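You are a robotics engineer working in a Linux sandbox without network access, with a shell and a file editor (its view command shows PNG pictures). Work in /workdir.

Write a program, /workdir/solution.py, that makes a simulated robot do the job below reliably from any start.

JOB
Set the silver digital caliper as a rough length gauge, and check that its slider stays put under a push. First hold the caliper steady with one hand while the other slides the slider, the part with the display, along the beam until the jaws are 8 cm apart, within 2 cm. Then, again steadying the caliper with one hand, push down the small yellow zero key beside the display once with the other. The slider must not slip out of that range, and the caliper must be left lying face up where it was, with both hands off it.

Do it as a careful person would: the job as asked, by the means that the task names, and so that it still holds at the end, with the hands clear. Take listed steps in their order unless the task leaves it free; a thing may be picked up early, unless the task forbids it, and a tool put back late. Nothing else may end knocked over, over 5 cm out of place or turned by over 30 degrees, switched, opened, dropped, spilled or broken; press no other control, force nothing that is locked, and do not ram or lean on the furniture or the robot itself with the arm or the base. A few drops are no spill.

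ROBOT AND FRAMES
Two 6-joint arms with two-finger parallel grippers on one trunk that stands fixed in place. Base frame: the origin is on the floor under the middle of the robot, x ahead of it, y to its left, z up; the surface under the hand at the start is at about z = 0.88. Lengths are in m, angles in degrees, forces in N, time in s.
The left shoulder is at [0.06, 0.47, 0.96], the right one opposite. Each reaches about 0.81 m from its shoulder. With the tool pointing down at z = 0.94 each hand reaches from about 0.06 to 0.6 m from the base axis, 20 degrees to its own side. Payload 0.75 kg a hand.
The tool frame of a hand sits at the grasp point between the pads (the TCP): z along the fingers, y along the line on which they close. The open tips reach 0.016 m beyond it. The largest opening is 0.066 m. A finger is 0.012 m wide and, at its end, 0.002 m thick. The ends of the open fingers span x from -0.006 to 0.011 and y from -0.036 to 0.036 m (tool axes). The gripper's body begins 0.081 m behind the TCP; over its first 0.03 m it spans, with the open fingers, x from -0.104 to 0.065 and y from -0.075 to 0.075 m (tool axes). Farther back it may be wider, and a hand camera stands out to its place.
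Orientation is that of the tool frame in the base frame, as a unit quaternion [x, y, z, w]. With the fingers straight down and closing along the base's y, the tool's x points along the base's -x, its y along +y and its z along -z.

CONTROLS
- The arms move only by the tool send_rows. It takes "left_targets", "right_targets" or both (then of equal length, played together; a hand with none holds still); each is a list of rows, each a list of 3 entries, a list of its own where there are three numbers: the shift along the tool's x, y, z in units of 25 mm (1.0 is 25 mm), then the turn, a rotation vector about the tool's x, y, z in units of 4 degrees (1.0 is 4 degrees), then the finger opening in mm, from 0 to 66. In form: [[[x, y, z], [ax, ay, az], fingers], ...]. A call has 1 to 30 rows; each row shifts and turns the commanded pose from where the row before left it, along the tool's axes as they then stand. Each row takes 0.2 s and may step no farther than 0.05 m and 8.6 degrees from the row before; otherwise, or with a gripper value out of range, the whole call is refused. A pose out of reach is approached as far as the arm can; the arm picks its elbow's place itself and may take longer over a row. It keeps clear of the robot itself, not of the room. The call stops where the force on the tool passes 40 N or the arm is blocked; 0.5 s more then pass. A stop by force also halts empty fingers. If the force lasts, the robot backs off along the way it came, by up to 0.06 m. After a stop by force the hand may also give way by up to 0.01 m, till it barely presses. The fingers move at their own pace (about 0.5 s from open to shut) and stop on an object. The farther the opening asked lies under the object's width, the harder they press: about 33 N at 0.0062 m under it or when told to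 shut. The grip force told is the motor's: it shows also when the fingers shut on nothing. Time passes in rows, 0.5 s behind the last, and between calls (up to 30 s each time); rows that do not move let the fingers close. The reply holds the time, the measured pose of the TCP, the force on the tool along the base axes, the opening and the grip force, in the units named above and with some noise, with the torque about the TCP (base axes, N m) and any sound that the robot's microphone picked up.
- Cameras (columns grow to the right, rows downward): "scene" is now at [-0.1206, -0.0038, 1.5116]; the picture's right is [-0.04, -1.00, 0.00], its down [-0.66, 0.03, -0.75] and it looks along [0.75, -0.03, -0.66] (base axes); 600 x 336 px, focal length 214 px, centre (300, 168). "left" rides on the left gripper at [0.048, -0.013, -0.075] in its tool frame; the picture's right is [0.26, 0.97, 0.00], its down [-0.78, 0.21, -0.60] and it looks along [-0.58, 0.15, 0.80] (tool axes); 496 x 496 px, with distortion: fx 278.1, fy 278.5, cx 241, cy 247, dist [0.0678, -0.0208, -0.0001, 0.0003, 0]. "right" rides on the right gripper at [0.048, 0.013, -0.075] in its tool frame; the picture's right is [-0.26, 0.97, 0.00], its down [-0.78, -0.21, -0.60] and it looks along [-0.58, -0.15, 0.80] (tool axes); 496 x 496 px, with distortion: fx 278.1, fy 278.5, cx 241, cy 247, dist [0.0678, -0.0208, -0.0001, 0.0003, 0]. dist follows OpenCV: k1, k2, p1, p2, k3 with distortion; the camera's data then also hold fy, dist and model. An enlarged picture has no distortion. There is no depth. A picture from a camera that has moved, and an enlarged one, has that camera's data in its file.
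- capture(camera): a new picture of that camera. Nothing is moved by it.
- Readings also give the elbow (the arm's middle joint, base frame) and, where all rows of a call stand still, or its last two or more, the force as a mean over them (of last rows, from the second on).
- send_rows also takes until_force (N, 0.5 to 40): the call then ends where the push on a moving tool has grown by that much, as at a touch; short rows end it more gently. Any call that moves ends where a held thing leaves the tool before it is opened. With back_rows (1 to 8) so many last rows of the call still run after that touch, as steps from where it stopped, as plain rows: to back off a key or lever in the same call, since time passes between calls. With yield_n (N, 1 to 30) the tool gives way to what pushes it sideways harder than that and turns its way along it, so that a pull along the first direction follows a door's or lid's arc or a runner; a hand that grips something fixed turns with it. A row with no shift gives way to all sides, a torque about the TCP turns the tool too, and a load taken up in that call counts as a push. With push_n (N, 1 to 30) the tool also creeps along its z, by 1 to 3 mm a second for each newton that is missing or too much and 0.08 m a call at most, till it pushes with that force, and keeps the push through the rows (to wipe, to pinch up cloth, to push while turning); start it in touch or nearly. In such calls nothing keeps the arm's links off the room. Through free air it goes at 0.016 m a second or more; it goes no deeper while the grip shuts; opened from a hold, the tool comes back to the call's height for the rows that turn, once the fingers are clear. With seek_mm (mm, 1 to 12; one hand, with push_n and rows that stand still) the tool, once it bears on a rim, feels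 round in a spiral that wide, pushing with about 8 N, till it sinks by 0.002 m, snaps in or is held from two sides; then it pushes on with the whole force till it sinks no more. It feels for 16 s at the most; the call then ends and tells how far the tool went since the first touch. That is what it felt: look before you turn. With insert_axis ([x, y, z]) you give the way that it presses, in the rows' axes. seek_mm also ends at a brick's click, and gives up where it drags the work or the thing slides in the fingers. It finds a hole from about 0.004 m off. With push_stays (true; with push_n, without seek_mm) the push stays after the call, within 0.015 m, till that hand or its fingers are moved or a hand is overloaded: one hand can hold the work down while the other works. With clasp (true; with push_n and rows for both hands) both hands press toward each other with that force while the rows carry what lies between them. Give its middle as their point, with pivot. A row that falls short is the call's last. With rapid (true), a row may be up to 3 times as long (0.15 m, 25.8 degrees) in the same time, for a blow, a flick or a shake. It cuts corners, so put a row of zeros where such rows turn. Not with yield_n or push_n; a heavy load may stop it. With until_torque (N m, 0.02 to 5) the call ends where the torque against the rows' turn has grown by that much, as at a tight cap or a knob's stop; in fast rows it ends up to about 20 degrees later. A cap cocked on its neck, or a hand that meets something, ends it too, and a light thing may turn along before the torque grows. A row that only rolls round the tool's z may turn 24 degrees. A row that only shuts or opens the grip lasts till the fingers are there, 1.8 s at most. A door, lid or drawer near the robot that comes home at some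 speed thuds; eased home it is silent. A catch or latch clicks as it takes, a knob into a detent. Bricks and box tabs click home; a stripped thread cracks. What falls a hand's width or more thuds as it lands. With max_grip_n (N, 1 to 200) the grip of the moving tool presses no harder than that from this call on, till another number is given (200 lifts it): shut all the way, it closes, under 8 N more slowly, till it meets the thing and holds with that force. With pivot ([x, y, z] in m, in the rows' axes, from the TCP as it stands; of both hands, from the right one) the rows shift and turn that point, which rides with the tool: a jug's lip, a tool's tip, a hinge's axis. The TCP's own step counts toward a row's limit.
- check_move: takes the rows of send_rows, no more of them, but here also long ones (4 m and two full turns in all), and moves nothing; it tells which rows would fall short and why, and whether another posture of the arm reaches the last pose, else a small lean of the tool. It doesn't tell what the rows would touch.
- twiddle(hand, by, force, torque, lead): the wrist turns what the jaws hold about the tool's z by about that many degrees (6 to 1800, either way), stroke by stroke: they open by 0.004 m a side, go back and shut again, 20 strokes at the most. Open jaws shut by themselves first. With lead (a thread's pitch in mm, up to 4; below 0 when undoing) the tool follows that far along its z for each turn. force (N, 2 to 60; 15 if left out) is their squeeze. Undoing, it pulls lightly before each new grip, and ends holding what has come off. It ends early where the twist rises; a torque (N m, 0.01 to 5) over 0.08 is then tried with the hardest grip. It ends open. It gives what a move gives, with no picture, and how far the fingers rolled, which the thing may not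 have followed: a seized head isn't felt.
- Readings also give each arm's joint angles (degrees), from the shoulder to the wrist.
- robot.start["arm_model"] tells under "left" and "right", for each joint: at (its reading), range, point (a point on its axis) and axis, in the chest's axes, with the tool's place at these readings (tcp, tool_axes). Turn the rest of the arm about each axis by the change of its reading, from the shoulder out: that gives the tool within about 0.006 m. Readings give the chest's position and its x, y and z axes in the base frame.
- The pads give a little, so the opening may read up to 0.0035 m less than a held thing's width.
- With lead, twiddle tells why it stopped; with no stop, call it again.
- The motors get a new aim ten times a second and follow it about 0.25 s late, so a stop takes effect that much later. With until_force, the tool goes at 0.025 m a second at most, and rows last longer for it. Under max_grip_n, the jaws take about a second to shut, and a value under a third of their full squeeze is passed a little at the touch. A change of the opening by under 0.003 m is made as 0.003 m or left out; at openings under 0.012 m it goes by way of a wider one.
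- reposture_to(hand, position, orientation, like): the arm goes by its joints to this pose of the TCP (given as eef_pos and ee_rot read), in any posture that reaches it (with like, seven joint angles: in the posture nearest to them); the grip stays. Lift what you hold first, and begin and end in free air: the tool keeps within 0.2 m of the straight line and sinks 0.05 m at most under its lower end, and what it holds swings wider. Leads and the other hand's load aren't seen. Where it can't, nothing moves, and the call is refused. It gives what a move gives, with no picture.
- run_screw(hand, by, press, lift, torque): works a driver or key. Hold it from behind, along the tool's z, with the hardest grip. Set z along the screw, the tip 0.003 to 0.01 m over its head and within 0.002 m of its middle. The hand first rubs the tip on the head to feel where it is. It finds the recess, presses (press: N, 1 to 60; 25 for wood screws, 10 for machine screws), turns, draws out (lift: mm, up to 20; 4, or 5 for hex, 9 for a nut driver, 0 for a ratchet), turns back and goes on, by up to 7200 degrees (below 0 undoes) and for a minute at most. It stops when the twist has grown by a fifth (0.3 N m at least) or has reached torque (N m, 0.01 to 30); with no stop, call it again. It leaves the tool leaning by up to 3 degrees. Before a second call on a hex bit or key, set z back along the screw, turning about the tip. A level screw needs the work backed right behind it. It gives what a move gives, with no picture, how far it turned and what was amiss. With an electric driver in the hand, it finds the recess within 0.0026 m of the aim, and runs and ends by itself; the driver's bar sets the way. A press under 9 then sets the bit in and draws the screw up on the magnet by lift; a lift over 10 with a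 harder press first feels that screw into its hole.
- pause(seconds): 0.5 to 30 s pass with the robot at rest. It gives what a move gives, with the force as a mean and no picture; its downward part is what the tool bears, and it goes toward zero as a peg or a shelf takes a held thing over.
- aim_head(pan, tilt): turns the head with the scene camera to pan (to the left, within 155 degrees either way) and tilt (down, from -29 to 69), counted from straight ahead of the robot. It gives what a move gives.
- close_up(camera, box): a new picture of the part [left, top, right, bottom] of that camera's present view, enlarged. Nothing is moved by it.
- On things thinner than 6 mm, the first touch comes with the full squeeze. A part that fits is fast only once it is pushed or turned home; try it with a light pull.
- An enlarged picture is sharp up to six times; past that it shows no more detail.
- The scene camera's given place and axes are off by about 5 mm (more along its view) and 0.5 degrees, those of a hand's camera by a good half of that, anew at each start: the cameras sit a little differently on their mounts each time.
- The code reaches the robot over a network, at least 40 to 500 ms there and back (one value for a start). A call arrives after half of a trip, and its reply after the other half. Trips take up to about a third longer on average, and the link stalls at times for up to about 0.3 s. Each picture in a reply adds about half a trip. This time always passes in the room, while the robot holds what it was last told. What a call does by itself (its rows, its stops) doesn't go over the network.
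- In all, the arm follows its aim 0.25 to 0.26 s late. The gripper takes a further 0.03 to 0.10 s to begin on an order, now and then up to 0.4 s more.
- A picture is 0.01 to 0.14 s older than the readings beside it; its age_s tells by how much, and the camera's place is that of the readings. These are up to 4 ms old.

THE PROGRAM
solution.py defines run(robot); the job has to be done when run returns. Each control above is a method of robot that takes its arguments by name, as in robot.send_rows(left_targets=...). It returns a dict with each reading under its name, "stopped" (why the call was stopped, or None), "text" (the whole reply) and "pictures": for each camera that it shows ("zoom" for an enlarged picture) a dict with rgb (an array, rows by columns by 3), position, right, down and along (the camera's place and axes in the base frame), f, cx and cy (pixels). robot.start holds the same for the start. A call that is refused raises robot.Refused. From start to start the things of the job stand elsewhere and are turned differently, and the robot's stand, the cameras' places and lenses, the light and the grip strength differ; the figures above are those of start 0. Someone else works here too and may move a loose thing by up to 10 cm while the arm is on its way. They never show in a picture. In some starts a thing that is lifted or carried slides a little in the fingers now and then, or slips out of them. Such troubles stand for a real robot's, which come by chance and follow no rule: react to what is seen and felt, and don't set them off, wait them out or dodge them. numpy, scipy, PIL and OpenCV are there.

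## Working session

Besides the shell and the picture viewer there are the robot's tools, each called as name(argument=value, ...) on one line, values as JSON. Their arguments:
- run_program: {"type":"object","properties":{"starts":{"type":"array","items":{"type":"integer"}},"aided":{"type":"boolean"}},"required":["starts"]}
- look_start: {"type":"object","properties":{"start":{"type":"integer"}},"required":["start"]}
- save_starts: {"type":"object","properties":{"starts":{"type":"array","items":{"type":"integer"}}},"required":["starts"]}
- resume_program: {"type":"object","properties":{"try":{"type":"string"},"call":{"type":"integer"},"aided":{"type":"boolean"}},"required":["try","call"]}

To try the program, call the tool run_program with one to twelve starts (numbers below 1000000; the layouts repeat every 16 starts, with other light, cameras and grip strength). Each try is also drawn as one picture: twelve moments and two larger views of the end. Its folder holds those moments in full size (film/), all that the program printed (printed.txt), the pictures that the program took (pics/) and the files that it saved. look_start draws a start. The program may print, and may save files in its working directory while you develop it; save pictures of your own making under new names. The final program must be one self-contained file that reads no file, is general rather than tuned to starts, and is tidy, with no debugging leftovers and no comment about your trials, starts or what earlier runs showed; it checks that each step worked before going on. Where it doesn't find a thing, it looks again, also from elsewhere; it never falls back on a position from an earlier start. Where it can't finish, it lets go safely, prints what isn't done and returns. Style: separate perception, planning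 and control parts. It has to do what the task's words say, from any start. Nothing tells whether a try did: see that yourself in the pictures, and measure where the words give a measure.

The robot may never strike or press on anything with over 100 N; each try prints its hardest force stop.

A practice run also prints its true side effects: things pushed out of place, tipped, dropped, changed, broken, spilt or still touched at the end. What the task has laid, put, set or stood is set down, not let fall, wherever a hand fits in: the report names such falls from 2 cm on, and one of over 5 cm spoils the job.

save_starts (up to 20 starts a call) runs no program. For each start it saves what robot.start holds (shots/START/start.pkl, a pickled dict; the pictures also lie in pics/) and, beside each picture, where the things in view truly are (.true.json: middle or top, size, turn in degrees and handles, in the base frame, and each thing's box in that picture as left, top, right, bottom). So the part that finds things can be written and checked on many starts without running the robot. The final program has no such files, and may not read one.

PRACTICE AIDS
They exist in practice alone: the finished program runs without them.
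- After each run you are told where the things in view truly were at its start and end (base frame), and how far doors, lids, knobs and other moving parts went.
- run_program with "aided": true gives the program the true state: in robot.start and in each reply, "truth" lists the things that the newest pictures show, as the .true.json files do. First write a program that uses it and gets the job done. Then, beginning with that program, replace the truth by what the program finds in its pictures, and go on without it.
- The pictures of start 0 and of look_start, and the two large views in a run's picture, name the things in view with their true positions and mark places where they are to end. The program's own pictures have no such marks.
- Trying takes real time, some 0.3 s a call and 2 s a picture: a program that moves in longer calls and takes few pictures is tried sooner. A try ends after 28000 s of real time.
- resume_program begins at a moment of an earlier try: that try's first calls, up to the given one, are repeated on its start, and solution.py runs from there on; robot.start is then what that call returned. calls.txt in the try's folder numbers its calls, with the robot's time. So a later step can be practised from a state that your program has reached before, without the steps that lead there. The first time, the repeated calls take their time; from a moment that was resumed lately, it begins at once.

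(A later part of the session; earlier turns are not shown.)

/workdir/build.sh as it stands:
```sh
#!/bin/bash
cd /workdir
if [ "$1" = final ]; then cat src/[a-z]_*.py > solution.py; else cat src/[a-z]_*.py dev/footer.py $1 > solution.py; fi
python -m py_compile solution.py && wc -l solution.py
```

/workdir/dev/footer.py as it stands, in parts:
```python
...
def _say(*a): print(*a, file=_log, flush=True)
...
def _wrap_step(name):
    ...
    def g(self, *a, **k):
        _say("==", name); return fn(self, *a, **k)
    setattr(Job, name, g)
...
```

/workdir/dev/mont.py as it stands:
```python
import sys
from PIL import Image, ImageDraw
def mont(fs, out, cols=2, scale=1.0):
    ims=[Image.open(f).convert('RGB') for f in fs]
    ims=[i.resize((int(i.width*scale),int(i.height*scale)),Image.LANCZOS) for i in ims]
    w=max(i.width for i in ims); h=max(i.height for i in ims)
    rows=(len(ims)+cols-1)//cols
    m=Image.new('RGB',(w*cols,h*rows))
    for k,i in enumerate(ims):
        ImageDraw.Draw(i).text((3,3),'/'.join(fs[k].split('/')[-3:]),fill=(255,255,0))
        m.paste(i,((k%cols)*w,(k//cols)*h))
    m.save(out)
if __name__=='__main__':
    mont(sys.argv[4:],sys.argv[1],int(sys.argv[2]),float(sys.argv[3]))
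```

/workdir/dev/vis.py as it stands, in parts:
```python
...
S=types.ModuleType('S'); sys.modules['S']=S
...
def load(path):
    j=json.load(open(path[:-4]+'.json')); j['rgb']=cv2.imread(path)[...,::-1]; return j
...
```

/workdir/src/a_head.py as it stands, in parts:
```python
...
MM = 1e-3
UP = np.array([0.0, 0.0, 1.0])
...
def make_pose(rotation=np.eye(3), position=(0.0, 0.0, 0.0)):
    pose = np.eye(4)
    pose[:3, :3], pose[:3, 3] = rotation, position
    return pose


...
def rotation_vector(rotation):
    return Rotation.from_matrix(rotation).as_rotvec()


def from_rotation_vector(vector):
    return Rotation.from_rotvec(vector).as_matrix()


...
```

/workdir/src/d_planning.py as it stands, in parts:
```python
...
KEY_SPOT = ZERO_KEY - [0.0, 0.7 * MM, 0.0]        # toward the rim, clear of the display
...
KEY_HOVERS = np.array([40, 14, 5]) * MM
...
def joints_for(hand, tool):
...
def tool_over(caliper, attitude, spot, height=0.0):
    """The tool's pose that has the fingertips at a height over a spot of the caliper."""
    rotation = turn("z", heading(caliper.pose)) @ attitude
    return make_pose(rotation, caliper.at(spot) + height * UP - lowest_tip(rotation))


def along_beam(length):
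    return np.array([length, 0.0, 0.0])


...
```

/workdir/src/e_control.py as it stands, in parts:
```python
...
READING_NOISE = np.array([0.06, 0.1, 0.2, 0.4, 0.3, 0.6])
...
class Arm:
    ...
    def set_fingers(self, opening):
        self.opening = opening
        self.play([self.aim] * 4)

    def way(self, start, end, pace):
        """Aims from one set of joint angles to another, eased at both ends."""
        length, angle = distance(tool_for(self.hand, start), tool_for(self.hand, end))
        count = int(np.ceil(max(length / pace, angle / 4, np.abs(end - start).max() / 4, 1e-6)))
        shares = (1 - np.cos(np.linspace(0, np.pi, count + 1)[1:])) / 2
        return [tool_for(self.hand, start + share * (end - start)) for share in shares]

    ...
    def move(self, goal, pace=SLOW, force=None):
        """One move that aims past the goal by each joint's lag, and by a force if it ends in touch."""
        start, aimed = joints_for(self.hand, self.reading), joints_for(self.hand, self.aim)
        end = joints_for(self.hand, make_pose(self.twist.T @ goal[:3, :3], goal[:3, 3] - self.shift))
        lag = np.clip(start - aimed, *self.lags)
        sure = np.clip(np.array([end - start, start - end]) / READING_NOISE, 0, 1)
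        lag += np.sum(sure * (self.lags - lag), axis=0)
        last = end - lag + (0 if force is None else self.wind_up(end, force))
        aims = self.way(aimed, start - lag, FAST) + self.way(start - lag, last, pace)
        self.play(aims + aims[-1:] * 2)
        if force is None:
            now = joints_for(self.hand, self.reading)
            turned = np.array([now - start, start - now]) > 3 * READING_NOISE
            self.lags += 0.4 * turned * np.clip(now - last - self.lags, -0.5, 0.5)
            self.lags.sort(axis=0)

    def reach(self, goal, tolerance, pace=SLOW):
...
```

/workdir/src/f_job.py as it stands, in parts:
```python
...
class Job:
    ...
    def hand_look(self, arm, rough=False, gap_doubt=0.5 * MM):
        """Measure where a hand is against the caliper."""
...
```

```bash
cd /workdir/dev; cat > t_lag3.py <<'E'
from vis import *
run=sys.argv[1]; h='left'
C=pickle.load(open(f'/workdir/runs/{run}/calls.pkl','rb'))
s=int(run.split('start')[1]); d=pickle.load(open(f'/workdir/shots/{s}/start.pkl','rb'))
P=lambda o:S.make_pose(S.Rotation.from_quat(o[h+'_ee_rot']).as_matrix(),o[h+'_eef_pos'])
for dec in (9,2,3):
    aim=P(d); print('dec',dec)
    for i,(name,k,o) in enumerate(C):
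        if name=='send_rows':
            for r in k.get(h+'_targets',[]):
                aim=aim@S.make_pose(S.from_rotation_vector(np.radians(np.round(r[1],dec)*4)),np.round(r[0],dec)*.025)
            if i+1 in (73,117,161,207,259,338,390): print(i+1,S.joints_for(h,P(o))-S.joints_for(h,aim),(P(o)-aim)[:3,3]*1e3,np.degrees(S.rotation_vector(P(o)[:3,:3]@aim[:3,:3].T)))
print(C[70][2]['text'])
E
python t_lag3.py 011_start5; sed -n '70,73p' ../runs/011_start5/calls.txt
```

```text
dec 9
73 [-0.12  2.06  0.4   0.61 -0.36 -0.56] [ -0.63   0.9  -23.98] [1.91 0.43 0.02]
117 [ 0.25  1.87  0.51  0.2  -0.04 -0.29] [  1.83   3.91 -23.55] [2.1  0.76 0.42]
161 [ 0.23  1.72  1.01  0.81 -0.61 -0.74] [  2.46   3.93 -23.77] [1.92 0.34 0.35]
207 [ 0.41  1.09  2.34  0.77 -1.43 -0.83] [  2.64   6.55 -24.84] [1.81 0.46 0.24]
259 [ 0.64  1.26  1.65  0.45 -0.93 -0.54] [  5.03   6.84 -23.  ] [1.79 0.58 0.55]
338 [ 0.93  0.86  3.08  0.95 -1.97 -1.22] [  7.38  10.04 -26.39] [1.69 0.44 0.83]
390 [ 1.15  0.43  3.44  0.62 -1.87 -0.83] [  8.37  12.34 -24.64] [1.8  0.62 0.84]
dec 2
73 [-0.01  2.07  0.18  0.53 -0.32 -0.53] [  0.58   0.8  -22.66] [1.72 0.42 0.14]
117 [ 0.39  1.14  1.36  0.23 -0.5  -0.38] [  2.26   5.89 -20.7 ] [1.79 0.7  0.4 ]
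161 [ 0.35  0.29  2.8   0.96 -1.43 -1.01] [  1.9    7.73 -19.02] [1.48 0.22 0.25]
207 [ 0.58 -1.34  5.78  1.3  -3.24 -1.53] [  1.8   12.78 -18.31] [1.05 0.07 0.02]
259 [ 0.88 -1.89  6.3   1.11 -3.26 -1.35] [  3.84  15.48 -15.98] [1.04 0.15 0.23]
338 [ 1.24 -3.3   9.42  1.71 -5.09 -2.26] [  5.77  21.48 -18.17] [ 0.82 -0.04  0.45]
390 [ 1.44 -4.12 10.51  1.58 -5.33 -2.04] [  6.53  24.8  -16.22] [0.95 0.02 0.4 ]
dec 3
73 [-0.13  2.07  0.38  0.6  -0.38 -0.57] [ -0.73   0.68 -23.87] [1.87 0.43 0.  ]
117 [ 0.26  1.81  0.59  0.24 -0.1  -0.36] [  1.94   4.05 -23.25] [2.04 0.74 0.44]
161 [ 0.25  1.61  1.16  0.89 -0.7  -0.86] [  2.76   4.33 -23.31] [1.84 0.29 0.42]
207 [ 0.43  0.97  2.52  0.84 -1.55 -0.93] [  2.78   6.9  -24.44] [1.74 0.41 0.27]
259 [ 0.65  1.09  1.96  0.55 -1.19 -0.64] [  4.95   7.12 -22.88] [1.69 0.51 0.49]
338 [ 0.9   0.71  3.44  1.05 -2.32 -1.31] [  6.99   9.96 -26.51] [1.58 0.35 0.68]
390 [ 1.1   0.28  3.8   0.76 -2.26 -0.92] [  7.84  12.05 -24.77] [1.68 0.49 0.65]
time: 123.0
left_eef_pos: [0.3644, -0.0824, 0.9092]
left_ee_rot: [0.926, 0.189, 0.254, 0.207]
left_contact_force: [3.2, -11.2, 10.3]
left_torque: [0.32, 0.14, 0.26]
left_width: 0.0
left_grip_force: 25.7
left_joint angles: [68.5, 41.4, 0.0, 64.0, -32.7, 48.8, -72.1]
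left_elbow: [0.1489, 0.2438, 1.146]
right_eef_pos: [0.4259, -0.1738, 0.8934]
right_ee_rot: [0.517, 0.853, 0.035, -0.067]
right_contact_force: [2.1, 0.7, 8.7]
right_torque: [0.1, -0.05, -0.03]
right_width: 0.0152
right_grip_force: 33.2
right_joint angles: [35.3, 26.8, 0.0, 84.6, 9.4, 68.2, 94.2]
right_elbow: [0.2139, -0.3609, 1.2011]
left joints allow a turn about the tool's z of: [100.0, -240.0]
chest position: [-0.0003, 0.0, 0.96]
chest axes: [[1.0, 0.0, 0.0002], [0.0, 1.0, -0.0001], [-0.0002, 0.0001, 1.0]]
head pan, tilt: [-0.1, 49.9]
70 121.8 s send_rows
71 123.0 s send_rows
72 124.2 s send_rows
73 126.7 s send_rows
```

```bash
cd /workdir; python - <<'E'
s=open('src/e_control.py').read()
s=s.replace('''    def way(self, start, end, pace):
        """Aims from one set of joint angles to another, eased at both ends."""
''','''    def way(self, start, end, pace, eased=True):
        """Aims from one set of joint angles to another."""
''')
s=s.replace('''        shares = (1 - np.cos(np.linspace(0, np.pi, count + 1)[1:])) / 2
''','''        shares = np.arange(1, count + 1) / count
        if eased:
            shares = (1 - np.cos(np.pi * shares)) / 2
''')
s=s.replace("self.way(start - lag, last, pace)","self.way(start - lag, last, pace, eased=force is None)")
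s=s.replace('''            now = joints_for(self.hand, self.reading)
            turned = np.array([now - start, start - now]) > 3 * READING_NOISE
            self.lags += 0.4 * turned * np.clip(now - last - self.lags, -0.5, 0.5)
            self.lags.sort(axis=0)
''','''            self.learn_lags(start, last)

    def learn_lags(self, start, aimed):
        """A joint that has turned lags by its full friction; one that has not, by no more."""
        now = joints_for(self.hand, self.reading)
        turned = np.array([now - start, start - now]) > 3 * READING_NOISE
        beyond = now - aimed - np.clip(now - aimed, *self.lags)
        change = np.where(turned.any(axis=0), turned * (now - aimed - self.lags), beyond)
        self.lags = np.sort(self.lags + 0.5 * np.clip(change, -0.5, 0.5), axis=0)
''')
open('src/e_control.py','w').write(s)
s=open('dev/footer.py').read()
s=s.replace('''        _say("==", name); return fn(self, *a, **k)''','''        _say("==", name); return fn(self, *a, **k)''')
open('dev/footer.py','w').write(s)
E
cat > dev/x_press.py <<'E'

def press_key(self):
    arm, attitude = self.worker, self.working.attitude
    def over_key(height, du=0, dv=0):
        return tool_over(self.caliper, attitude, KEY_SPOT + along_beam(self.caliper.gap) + [du*MM, dv*MM, 0], height)
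    arm.move(over_key(KEY_HOVERS[0])); self.hand_look(arm); arm.set_fingers(0.0)
    n = lambda: (arm.reply.get('heard') or '').count('click')
    res = {}
    for rep in range(8):
      for pace, F in ((1.5, 6), (3, 6), (5, 6)):
        arm.move(over_key(14*MM))
        if rep % 3 == 0 and pace == 1.5: self.hand_look(arm)
        arm.move(over_key(-1*MM), pace*MM, -F*UP); a = n()
        arm.move(over_key(28*MM)); res[pace] = res.get(pace, '') + str(a) + '+' * n()
    print(res)
Job.press_key = press_key
E
./build.sh dev/x_press.py
```

```text
1027 solution.py
```

run_program(starts=[3,11,13,15])

```text
start 3: the program ran to its end; ended at 309 s after 136 calls; force stops 0; side effects: none; picture: runs/012_start3/film.png
truly, at the start (base frame, m): digital caliper middle [0.391, -0.106, 0.884], turned -22.0 degrees; caliper slider middle [0.323, -0.068, 0.889], slid to -0.0 (shut 0.0, open 0.15); caliper zero key middle [0.323, -0.078, 0.896], slid to -0.0 (shut 0.0, open 0.001); caliper lock screw middle [0.323, -0.046, 0.886], turned to 0.0 degrees (shut 0.0, open 180.0); caliper power key middle [0.304, -0.07, 0.897], slid to -0.0 (shut 0.0, open 0.001); flange nut middle [0.639, -0.3, 0.89], turned 77.0 degrees; short clamp bolt middle [0.642, -0.284, 0.891], turned 77.0 degrees; steel block middle [0.595, 0.16, 0.89], turned -90.0 degrees; short bolt's clamp plate middle [0.659, -0.269, 0.892], slid to 0.011 (shut 0.0, open 0.066); aluminium block middle [0.59, 0.245, 0.895], turned -90.0 degrees
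truly, at the end (base frame, m): digital caliper middle [0.392, -0.106, 0.885], turned -23.0 degrees; caliper slider middle [0.396, -0.096, 0.888], slid to 0.0765 (shut 0.0, open 0.15); caliper zero key middle [0.395, -0.106, 0.896], slid to -0.0 (shut 0.0, open 0.001); caliper power key middle [0.377, -0.098, 0.896], slid to -0.0 (shut 0.0, open 0.001); caliper lock screw middle [0.396, -0.074, 0.885], turned to 0.0 degrees (shut 0.0, open 180.0); aluminium block middle [0.59, 0.245, 0.895], turned -90.0 degrees; vise knob middle [0.62, 0.359, 0.913], turned to -0.0 degrees (shut 0.0, open 360.0); steel block middle [0.595, 0.16, 0.89], turned -90.0 degrees; flange nut middle [0.639, -0.3, 0.89], turned 77.0 degrees; short clamp bolt middle [0.642, -0.284, 0.891], turned 77.0 degrees
truly, parts that move: caliper slider slides from 0 (shut) to 150 (open) mm: -0 at the start, -0 to 76.5 on the way, 76.5 at the end; caliper zero key slides from 0 (shut) to 1 (open) mm: -0 at the start, -0 to 1 on the way, -0 at the end; caliper lock screw turns from 0 (shut) to 180 (open) degrees: 0 at the start, 0 to 0 on the way, 0 at the end; caliper power key slides from 0 (shut) to 1 (open) mm: -0 at the start, -0 to -0 on the way, -0 at the end; short bolt's clamp plate slides from 0 (shut) to 66 (open) mm: 11 at the start, 11 to 11 on the way, 11 at the end; vise knob turns from 0 (shut) to 360 (open) degrees: -0 at the start, -0 to -0 on the way, -0 at the end; vise jaw slides from -40 (shut) to 44 (open) mm: -0 at the start, -0 to -0 on the way, -0 at the end; pink grinding wheel turns from 0 (shut) to 360 (open) degrees: -0 at the start, -0 to -0 on the way, -0 at the end
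{1.5: '11000000', 3: '11000000', 5: '11000000'}

start 11: the program ran to its end; ended at 298 s after 136 calls; force stops 0; side effects: none; picture: runs/012_start11/film.png
truly, at the start (base frame, m): digital caliper middle [0.383, -0.128, 0.884], turned -65.0 degrees; caliper slider middle [0.36, -0.054, 0.889], slid to -0.0 (shut 0.0, open 0.15); caliper zero key middle [0.353, -0.06, 0.896], slid to -0.0 (shut 0.0, open 0.001); caliper power key middle [0.344, -0.042, 0.897], slid to -0.0 (shut 0.0, open 0.001); vise jaw middle [0.62, 0.49, 0.913], slid to -0.0 (shut -0.04, open 0.044); drill vise middle [0.62, 0.49, 0.903], turned -90.0 degrees; vise knob middle [0.62, 0.36, 0.913], turned to -0.0 degrees (shut 0.0, open 360.0); aluminium block middle [0.59, 0.245, 0.895], turned -90.0 degrees; brass block middle [0.68, 0.255, 0.892], turned -90.0 degrees; spur gear middle [0.74, 0.39, 0.886], turned -90.0 degrees; steel bush middle [0.73, 0.32, 0.895], turned -90.0 degrees; steel block middle [0.595, 0.16, 0.89], turned -90.0 degrees; short clamp bolt middle [0.642, -0.284, 0.891], turned 77.0 degrees; flange nut middle [0.639, -0.3, 0.89], turned 77.0 degrees; short bolt's clamp plate middle [0.66, -0.268, 0.892], slid to 0.011 (shut 0.0, open 0.066)
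truly, at the end (base frame, m): digital caliper middle [0.383, -0.127, 0.885], turned -65.0 degrees; caliper slider middle [0.395, -0.127, 0.888], slid to 0.0816 (shut 0.0, open 0.15); caliper zero key middle [0.388, -0.133, 0.896], slid to -0.0 (shut 0.0, open 0.001); caliper power key middle [0.379, -0.115, 0.896], slid to -0.0 (shut 0.0, open 0.001); caliper lock screw middle [0.41, -0.111, 0.885], turned to 0.0 degrees (shut 0.0, open 180.0); aluminium block middle [0.59, 0.245, 0.895], turned -90.0 degrees; vise knob middle [0.62, 0.36, 0.913], turned to -0.0 degrees (shut 0.0, open 360.0); steel block middle [0.595, 0.16, 0.89], turned -90.0 degrees; flange nut middle [0.639, -0.3, 0.89], turned 77.0 degrees; short clamp bolt middle [0.642, -0.284, 0.891], turned 77.0 degrees
truly, parts that move: caliper slider slides from 0 (shut) to 150 (open) mm: -0 at the start, -0 to 81.6 on the way, 81.6 at the end; caliper zero key slides from 0 (shut) to 1 (open) mm: -0 at the start, -0 to 1 on the way, -0 at the end; caliper power key slides from 0 (shut) to 1 (open) mm: -0 at the start, -0 to -0 on the way, -0 at the end; vise jaw slides from -40 (shut) to 44 (open) mm: -0 at the start, -0 to -0 on the way, -0 at the end; vise knob turns from 0 (shut) to 360 (open) degrees: -0 at the start, -0 to -0 on the way, -0 at the end; short bolt's clamp plate slides from 0 (shut) to 66 (open) mm: 11 at the start, 11 to 11 on the way, 11 at the end; caliper lock screw turns from 0 (shut) to 180 (open) degrees: 0 at the start, 0 to 0 on the way, 0 at the end; pink grinding wheel turns from 0 (shut) to 360 (open) degrees: -0 at the start, -0 to -0 on the way, -0 at the end
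{1.5: '11111111', 3: '11111111', 5: '11111111'}

start 13: the program ran to its end; ended at 331 s after 136 calls; force stops 0; side effects: none; picture: runs/012_start13/film.png
truly, at the start (base frame, m): digital caliper middle [0.321, 0.047, 0.884], turned -159.0 degrees; caliper slider middle [0.397, 0.065, 0.889], slid to -0.0 (shut 0.0, open 0.15); caliper zero key middle [0.39, 0.073, 0.896], slid to -0.0 (shut 0.0, open 0.001); aluminium block middle [0.54, 0.245, 0.895], turned -90.0 degrees; steel block middle [0.545, 0.16, 0.89], turned -90.0 degrees; vise knob middle [0.57, 0.359, 0.913], turned to -0.0 degrees (shut 0.0, open 360.0); brass block middle [0.63, 0.255, 0.892], turned -90.0 degrees; grinder switch middle [0.636, -0.025, 0.905], turned to -12.0 degrees (shut -12.0, open 12.0); short clamp bolt middle [0.592, -0.284, 0.891], turned 77.0 degrees; small plastic bag middle [0.656, -0.159, 0.883]; short bolt's clamp plate middle [0.609, -0.269, 0.892], slid to 0.011 (shut 0.0, open 0.066); flange nut middle [0.589, -0.3, 0.89], turned 77.0 degrees
truly, at the end (base frame, m): digital caliper middle [0.323, 0.045, 0.885], turned -160.0 degrees; caliper slider middle [0.308, 0.028, 0.888], slid to 0.0971 (shut 0.0, open 0.15); caliper zero key middle [0.302, 0.036, 0.896], slid to -0.0 (shut 0.0, open 0.001); caliper power key middle [0.321, 0.043, 0.896], slid to -0.0 (shut 0.0, open 0.001); aluminium block middle [0.54, 0.245, 0.895], turned -90.0 degrees; vise knob middle [0.57, 0.359, 0.913], turned to -0.0 degrees (shut 0.0, open 360.0); caliper lock screw middle [0.322, 0.012, 0.885], turned to 0.0 degrees (shut 0.0, open 180.0); flange nut middle [0.589, -0.3, 0.89], turned 77.0 degrees; steel block middle [0.545, 0.16, 0.89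], turned -90.0 degrees; short clamp bolt middle [0.592, -0.284, 0.891], turned 77.0 degrees; short bolt's clamp plate middle [0.609, -0.269, 0.892], slid to 0.011 (shut 0.0, open 0.066); drill vise middle [0.57, 0.49, 0.903], turned -90.0 degrees; brass block middle [0.63, 0.255, 0.892], turned -90.0 degrees
truly, parts that move: caliper slider slides from 0 (shut) to 150 (open) mm: -0 at the start, -0 to 97.1 on the way, 97.1 at the end; caliper zero key slides from 0 (shut) to 1 (open) mm: -0 at the start, -0 to 1 on the way, -0 at the end; vise knob turns from 0 (shut) to 360 (open) degrees: -0 at the start, -0 to -0 on the way, -0 at the end; grinder switch turns from -12 (shut) to 12 (open) degrees: -12 at the start, -12 to -12 on the way, -12 at the end; short bolt's clamp plate slides from 0 (shut) to 66 (open) mm: 11 at the start, 11 to 11 on the way, 11 at the end; vise jaw slides from -40 (shut) to 44 (open) mm: -0 at the start, -0 to -0 on the way, -0 at the end; caliper power key slides from 0 (shut) to 1 (open) mm: -0 at the start, -0 to -0 on the way, -0 at the end; caliper lock screw turns from 0 (shut) to 180 (open) degrees: 0 at the start, 0 to 0 on the way, 0 at the end
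{1.5: '11111111', 3: '11111111', 5: '11111111'}

start 15: the program ran to its end; ended at 296 s after 138 calls; force stops 0; side effects: none; picture: runs/012_start15/film.png
truly, at the start (base frame, m): digital caliper middle [0.356, 0.089, 0.884], turned -139.0 degrees; caliper slider middle [0.421, 0.131, 0.889], slid to -0.0 (shut 0.0, open 0.15); caliper zero key middle [0.413, 0.136, 0.896], slid to -0.0 (shut 0.0, open 0.001); aluminium block middle [0.59, 0.295, 0.895], turned -90.0 degrees; steel block middle [0.595, 0.21, 0.89], turned -90.0 degrees; vise knob middle [0.62, 0.41, 0.913], turned to -0.0 degrees (shut 0.0, open 360.0); front handwheel grip middle [0.604, -0.608, 0.934], turned to 0.0 degrees (shut 0.0, open 360.0); brass block middle [0.68, 0.305, 0.892], turned -90.0 degrees; front handwheel middle [0.647, -0.639, 0.946], turned to -0.1 degrees (shut 0.0, open 360.0)
truly, at the end (base frame, m): digital caliper middle [0.355, 0.092, 0.885], turned -140.0 degrees; caliper slider middle [0.355, 0.078, 0.888], slid to 0.0861 (shut 0.0, open 0.15); caliper zero key middle [0.347, 0.083, 0.896], slid to -0.0 (shut 0.0, open 0.001); caliper power key middle [0.362, 0.096, 0.896], slid to -0.0 (shut 0.0, open 0.001); caliper lock screw middle [0.374, 0.068, 0.885], turned to 0.0 degrees (shut 0.0, open 180.0); aluminium block middle [0.59, 0.295, 0.895], turned -90.0 degrees; steel block middle [0.595, 0.21, 0.89], turned -90.0 degrees; vise knob middle [0.62, 0.41, 0.913], turned to -0.0 degrees (shut 0.0, open 360.0); flange nut middle [0.639, -0.25, 0.89], turned 77.0 degrees
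truly, parts that move: caliper slider slides from 0 (shut) to 150 (open) mm: -0 at the start, -0 to 86.1 on the way, 86.1 at the end; caliper zero key slides from 0 (shut) to 1 (open) mm: -0 at the start, -0 to 1 on the way, -0 at the end; vise knob turns from 0 (shut) to 360 (open) degrees: -0 at the start, -0 to -0 on the way, -0 at the end; front handwheel grip turns from 0 (shut) to 360 (open) degrees: 0 at the start, 0 to 0 on the way, 0 at the end; front handwheel turns from 0 (shut) to 360 (open) degrees: -0.1 at the start, -0.1 to -0.1 on the way, -0.1 at the end; caliper power key slides from 0 (shut) to 1 (open) mm: -0 at the start, -0 to -0 on the way, -0 at the end; caliper lock screw turns from 0 (shut) to 180 (open) degrees: 0 at the start, 0 to 0 on the way, 0 at the end; short bolt's clamp plate slides from 0 (shut) to 66 (open) mm: 11 at the start, 11 to 11 on the way, 11 at the end
{1.5: '11111111', 3: '11111111', 5: '11111111'}
```

```bash
cd /workdir; grep -v TEXT runs/012_start3/dev.log | cut -c1-150 | head -92; cd runs/012_start3; python ../../dev/mont.py ../../m1.png 4 0.8 ov_0[2568]*.jpg ov_1[079]*.jpg ov_2[01]*.jpg
```

```text
4s c1 l tip [ 260.3  313.9 1108.5] err [-1.4  4.2  4.6] 1.4 F [ 8.6 -7.1  7.8] w 66.0  
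7s c3 r tip [ 260.  -310.7 1107.2] err [-1.7 -0.8  3.3] 0.8 F [10.9  9.2  9.6] w 66.0  
== find_caliper
  LOOK01 head b123/123 h102/102 s217/217 t40/40 st [-0.  -0.7  0.1 -0.1  0.1  0.8  0.2] gap 0.5 at [ 394.9 -101.9  888.6] yaw -21.8 
PLAN right [180.  10.  -0.] 2.3 [ 60. -12. -40.] 1.5
== take_hold
14s c8 r tip [216.7   2.4  95. ] err [ 0.8  2.5 -1.7] 0.3 F [-14.5 -29.2 -10.6] w 66.0  
  LOOK02 hand b87/87 h0/0 s0/0 t52/52 st [-0.3  0.5 -0.7 -0.7 -0.4 -0.   0. ] gap 0.5 tip [220.2   7.2  95.2] was [216.7   2.4  95. ] 
18s c10 r tip [218.3  -0.   28.9] err [ 1.3  0.  -7.9] 0.4 F [14.8 30.5  2.9] w 36.0  
  LOOK03 hand b142/142 h0/0 s0/0 t69/69 st [-0.1 -0.1 -0.2 -0.2 -0.5  0.1  0. ] gap 0.5 tip [218.2   1.5  28.6] was [218.3  -0.   28.9] 
20s c12 r tip [218.    2.1  11.5] err [0.3 2.  2.9] 0.2 F [12.  20.8  2.4] w 36.0  
  LOOK04 hand b164/164 h0/0 s0/0 t75/75 st [ 0.2 -0.2  0.  -0.1 -0.2  0.1  0. ] gap 0.5 tip [217.9   2.7  11.3] was [218.    2.1  11.5] 
24s c14 r tip [218.8   1.6  -3.1] err [0.7 1.5 0.2] 0.3 F [ 8.7 18.8  1.4] w 36.0 push 3.0 
  LOOK05 hand b181/181 h0/0 s0/0 t82/82 st [ 0.3 -0.3 -0.  -0.  -0.2 -0.   0. ] gap 0.5 tip [218.5   1.8  -3.1] was [218.8   1.6  -3.1] 
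  LOOK06 hand b150/150 h0/0 s0/0 t22/22 st [ 0.  -0.1  0.3  0.2  0.5  0.1  0. ] gap 0.5 tip [218.7   0.1  -3.8] was [218.8   1.8  -3.5] 
  LOOK07 head b105/106 h100/100 s212/213 t0/0 st [ 0.1 -0.5  0.2  0.   0.1  0.7  0. ] gap 0.6 at [ 395.1 -101.1  888.3] yaw -21.3 
== survey
37s c21 l tip [10.5 -0.3 72.4] err [ 0.4 -0.3  2.3] 0.5 F [-6.7  8.8  1.1] w 66.0  
  LOOK08 hand b133/133 h52/52 s234/235 t0/0 st [-0.5  0.2  0.1 -1.  -0.6  0.7 -0.6] gap 0.2 tip [15.4  6.2 68. ] was [10.5 -0.7 72.5] 
== push_slider
41s c24 l tip [-10.7  -2.6  42.6] err [-1.4 -0.6 -0.4] 0.1 F [ 5.6 -6.4 -5.8] w 66.0  
  LOOK09 hand b98/98 h123/123 s289/304 t0/0 st [ 0.1  0.   0.   0.   0.2  0.1 -0.2] gap 0.1 tip [-10.4  -3.2  42.2] was [-10.7  -2.6  42.6] 
46s c27 l tip [-9.2 -2.4 19.6] err [-0.4 -0.2  1.5] 0.6 F [ 0.1 -0.6  5.1] w 0.0  
  LOOK10 hand b96/96 h31/31 s229/257 t0/0 st [-0.2  0.2 -0.1  0.1  0.1  0.1 -0.4] gap -0.1 tip [-9.1 -2.7 19.3] was [-9.2 -2.4 19.6] 
48s c29 l tip [-8.4 -3.8  4.3] err [ 0.  -1.8  1.3] 0.3 F [ 0.  -2.5  5.4] w 0.0  
  LOOK11 hand b91/91 h17/17 s246/280 t0/0 st [ 0.   0.1 -0.1 -0.2  0.3  0.3 -0. ] gap -0.1 tip [-7.5 -4.4  3.5] was [-8.4 -3.8  4.3] 
50s c31 l tip [ 4.3 -1.4  1.3] err [-1.9  0.5 -1.8] 0.6 F [-12.   11.9   2.3] w 0.0 push 1.0 
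  LOOK12 hand b105/105 h0/0 s230/266 t0/0 st [ 0.2  0.2 -0.5  1.2  0.1  0.2  0.7] gap 4.4 tip [ 1.2 -2.8  0.6] was [ 4.3 -1.4  1.2] 
53s c33 l tip [20.3 -0.7  3.1] err [-0.9  1.2 -0.4] 0.6 F [-12.3  11.7   1.6] w 0.0 push 1.8 
  LOOK13 hand b104/104 h0/0 s223/257 t0/0 st [ 0.1 -0.  -0.3  0.9  0.   0.   0.5] gap 20.1 tip [17.9 -1.6  2.5] was [20.3 -0.7  2.7] 
55s c35 l tip [35.5 -1.7  3.4] err [-0.8  0.3 -0.2] 0.4 F [-12.6  10.4   3.2] w 0.0 push 2.1 
  LOOK14 hand b95/95 h0/0 s220/255 t0/0 st [ 0.  -0.1 -0.2  0.7 -0.1  0.1  0.4] gap 35.1 tip [33.5 -2.   2.5] was [35.5 -1.7  2.9] 
58s c37 l tip [50.4 -1.9  4.2] err [-0.8  0.1  0.6] 0.3 F [-13.6  11.4   2.2] w 0.0 push 2.4 
  LOOK15 hand b93/93 h0/0 s217/244 t14/14 st [-0.1  0.2 -0.2  0.  -0.1 -0.1  0.2] gap 49.4 tip [50.2 -1.5  4. ] was [50.4 -1.9  3.6] 
60s c39 l tip [67.4 -0.9  5.8] err [1.2 1.1 2. ] 0.3 F [-13.2  10.2   1.4] w 0.0 push 2.8 
  LOOK16 hand b90/95 h0/28 s184/212 t21/36 st [-0.2 -0.6  0.2 -1.2  0.1 -0.4 -1. ] gap 64.0 tip [70.6  0.1  6.2] was [67.4 -0.9  5. ] 
62s c41 l tip [81.3 -1.1  6.3] err [0.  0.9 2.4] 0.2 F [-12.5  11.4   3.9] w 0.0 push 2.3 
  LOOK17 hand b85/106 h11/40 s163/188 t29/51 st [-0.1 -1.2  0.7 -2.7  0.7 -0.4 -2.4] gap 75.1 tip [89.3 -0.5  6.4] was [81.3 -1.1  5.4] 
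64s c43 l tip [84.9  1.   6.7] err [ 1.7  1.4 -2.6] 0.3 F [ 15.3 -14.1  -3.3] w 0.0  
67s c44 l tip [83.1  2.1 27.9] err [-0.7  1.1 -3.7] 0.5 F [ 1.7  0.1 -8.8] w 0.0  
== survey
69s c45 l tip [11.2  0.4 71.4] err [1.1 0.4 1.4] 0.2 F [ 11.9 -14.5  -1.4] w 0.0  
  LOOK18 hand b126/126 h80/80 s283/289 t0/0 st [-0.2 -0.2  0.1  1.1  0.  -1.3 -1.5] gap 69.0 tip [ 7.3 -0.5 75.5] was [10.5  0.7 71.6] 
76s c48 l tip [103.7 -12.1  48. ] err [ 0.1 -0.6 -1.5] 0.2 F [-14.9  14.4  -1.8] w 65.9  
  LOOK19 hand b87/93 h0/0 s269/294 t6/20 st [-0.1  0.2 -0.2  0.5 -1.2  0.7  0.2] gap 69.1 tip [101.1  -9.2  46. ] was [103.7 -12.1  48. ] 
80s c51 l tip [105.  -10.1  23.7] err [0.4 1.3 0.2] 0.4 F [ 0.8 -2.8  6. ] w 0.0  
  LOOK20 hand b97/109 h13/46 s145/184 t28/43 st [-0.1  0.1 -0.   0.2  0.   0.3  0.1] gap 69.2 tip [104.4 -10.4  22.7] was [105.  -10.1  23.7] 
86s c53 l tip [104.8  -8.5   8.1] err [-0.4  2.9 -0.5] 0.4 F [-5.1  5.1  8.1] w 0.0 push 6.0 
88s c54 l tip [102.8  -9.9  34.3] err [-1.4  1.5 -3.2] 0.6 F [ 0.3  0.4 -7.9] w 0.0  
90s c55 l tip [104.3 -10.3  23.1] err [-0.4  1.2 -0.5] 0.3 F [ 2.1 -3.1  5.9] w 0.0  
93s c56 l tip [104.   -8.7   8.1] err [-1.1  2.7 -0.4] 0.6 F [-0.  -2.3 11.3] w 0.0 push 6.0 
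96s c57 l tip [103.2 -11.6  34.8] err [-0.9 -0.1 -2.7] 0.5 F [ 2.1 -2.4 -6.6] w 0.0  
98s c58 l tip [104.3 -11.7  24.7] err [-0.3 -0.2  1.1] 0.3 F [ 2.1 -2.4  5.8] w 0.0  
100s c59 l tip [104.1  -9.7   7.7] err [-1.1  1.7 -0.9] 0.4 F [ 7.  -9.1 13.5] w 0.0 push 6.0 
103s c60 l tip [104.   -9.6  36.3] err [-0.2  1.9 -1.3] 0.7 F [ 0.7  0.8 -8.7] w 0.0  
105s c61 l tip [104.6 -10.9  23. ] err [-0.1  0.5 -0.5] 0.3 F [ 1.5 -2.   6. ] w 0.0  
110s c62 l tip [103.8  -9.9   7.4] err [-1.4  1.5 -1.2] 0.5 F [ 2.8 -5.2 11.2] w 0.0 push 6.0 
113s c63 l tip [105.8 -10.2  38.1] err [1.7 1.2 0.5] 0.5 F [ 0.9  0.  -8.8] w 0.0  
115s c64 l tip [104.9 -10.7  24. ] err [0.2 0.9 0.5] 0.3 F [ 3.7 -3.5  6.3] w 0.0  
118s c65 l tip [104.   -9.9   7.6] err [-1.2  1.5 -0.9] 0.7 F [-9.4 12.3  5.9] w 0.0 push 6.0 
121s c66 l tip [103.9 -11.9  39.2] err [-0.2 -0.3  1.7] 0.4 F [ 1.   0.8 -9. ] w 0.0  
123s c67 l tip [104.8 -11.2  23.1] err [ 0.1  0.3 -0.4] 0.4 F [ 1.9 -1.8  5.4] w 0.0  
125s c68 l tip [103.9 -10.5   7.4] err [-1.2  0.8 -1.1] 0.6 F [ 3.1 -4.9 12.3] w 0.0 push 6.0 
128s c69 l tip [103.1 -12.3  37.8] err [-1.  -0.8  0.2] 0.2 F [ 1.1 -0.6 -8.8] w 0.0  
130s c70 l tip [103.8 -11.9  26.7] err [-0.9 -0.3  3. ] 0.5 F [ 2.4 -2.5  6.3] w 0.0  
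136s c71 l tip [104.5  -9.3   7.4] err [-0.7  2.1 -1.2] 0.6 F [ 4.5 -7.6 13.3] w 0.0 push 6.0 
139s c72 l tip [103.1 -11.8  38.3] err [-1.1 -0.3  0.7] 0.2 F [ 0.4  0.4 -8.8] w 0.0  
141s c73 l tip [104.1 -11.4  24.4] err [-0.5  0.1  0.8] 0.3 F [ 2.4 -1.8  5.8] w 0.0  
144s c74 l tip [104.7  -9.7   7.5] err [-0.6  1.6 -1.1] 0.6 F [-5.3  3.2  9.4] w 0.0 push 6.0 
147s c75 l tip [104.1 -11.4  39. ] err [-0.1  0.1  1.5] 0.1 F [-0.2 -0.2 -9.9] w 0.0  
149s c76 l tip [104.6 -10.6  24.5] err [-0.1  0.9  0.9] 0.3 F [ 3.3 -2.2  5.9] w 0.0  
151s c77 l tip [104.9 -10.2   7.4] err [-0.3  1.2 -1.2] 0.6 F [ 5.9 -9.9 12.4] w 0.0 push 6.0 
154s c78 l tip [104.6 -11.   38. ] err [0.4 0.4 0.5] 0.4 F [ 1.8 -1.7 -7.4] w 0.0  
156s c79 l tip [105.5 -11.9  24.9] err [ 0.7 -0.5  1.3] 0.6 F [ 2.6 -2.2  6.4] w 0.0  
  LOOK21 hand b89/101 h8/19 s170/215 t29/44 st [ 0.8  1.4 -0.6  0.9  0.2  1.8  0.4] gap 69.4 tip [104.1 -13.4  19.8] was [105.5 -11.9  24.9] 
161s c81 l tip [103.6 -10.    2.5] err [-1.7  1.4 -6. ] 0.9 F [-10.6   7.5   4.7] w 0.0 push 6.0 
164s c82 l tip [104.5 -11.   37.2] err [ 0.1  0.5 -0.4] 0.3 F [ 0.6  0.5 -9.1] w 0.0  
166s c83 l tip [105.  -11.6  24.6] err [ 0.1 -0.1  0.9] 0.4 F [ 2.  -3.5  5.4] w 0.0  
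169s c84 l tip [102.7  -9.    2.4] err [-2.5  2.4 -6. ] 1.1 F [ 2.6 -4.7  9.1] w 0.0 push 6.0 
172s c85 l tip [103.3 -10.9  37.8] err [-1.1  0.6  0.2] 0.2 F [ 2.8 -3.2 -6.8] w 0.0  
174s c86 l tip [103.4 -11.3  24.5] err [-1.5  0.3  0.9] 0.5 F [ 1.8 -3.5  5.7] w 0.0  
177s c87 l tip [102.8  -8.2   2.4] err [-2.5  3.1 -6.1] 1.2 F [-6.8  5.9  7. ] w 0.0 push 6.0 
179s c88 l tip [105.  -10.1  37.3] err [ 0.6  1.3 -0.3] 0.5 F [ 1.3  0.5 -8.3] w 0.0  
181s c89 l tip [104.6 -10.8  21.8] err [-0.3  0.7 -1.8] 0.2 F [ 4.  -4.1  5.6] w 0.0  
186s c90 l tip [102.6  -9.1   2.5] err [-2.7  2.3 -6. ] 0.8 F [-0.9  0.2  7.1] w 0.0 push 6.0 
189s c91 l tip [102.4 -10.9  37. ] err [-2.   0.6 -0.6] 0.3 F [ 1.8 -1.  -7.8] w 0.0  
191s c92 l tip [104.8  -9.9  23.7] err [-0.1  1.6  0.1] 0.2 F [ 1.8 -2.5  6.3] w 0.0  
194s c93 l tip [102.2  -8.5   2.6] err [-3.   2.8 -5.8] 1.2 F [-8.6  6.4  6.9] w 0.0 push 6.0 
197s c94 l tip [103.5  -9.5  35.6] err [-0.9  1.9 -1.9] 0.4 F [ 1.9  0.6 -8. ] w 0.0  
199s c95 l tip [103.4 -10.3  21.6] err [-1.5  1.1 -1.9] 0.3 F [-7.4  8.4  1.5] w 0.0  
202s c96 l tip [103.2  -9.1   2.3] err [-2.1  2.2 -6.2] 1.0 F [-1.8  0.8  7.1] w 0.0 push 6.0 
204s c97 l tip [103.2 -10.2  37.7] err [-1.2  1.3  0.1] 0.1 F [ 7.3 -6.9 -5.6] w 0.0  
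```

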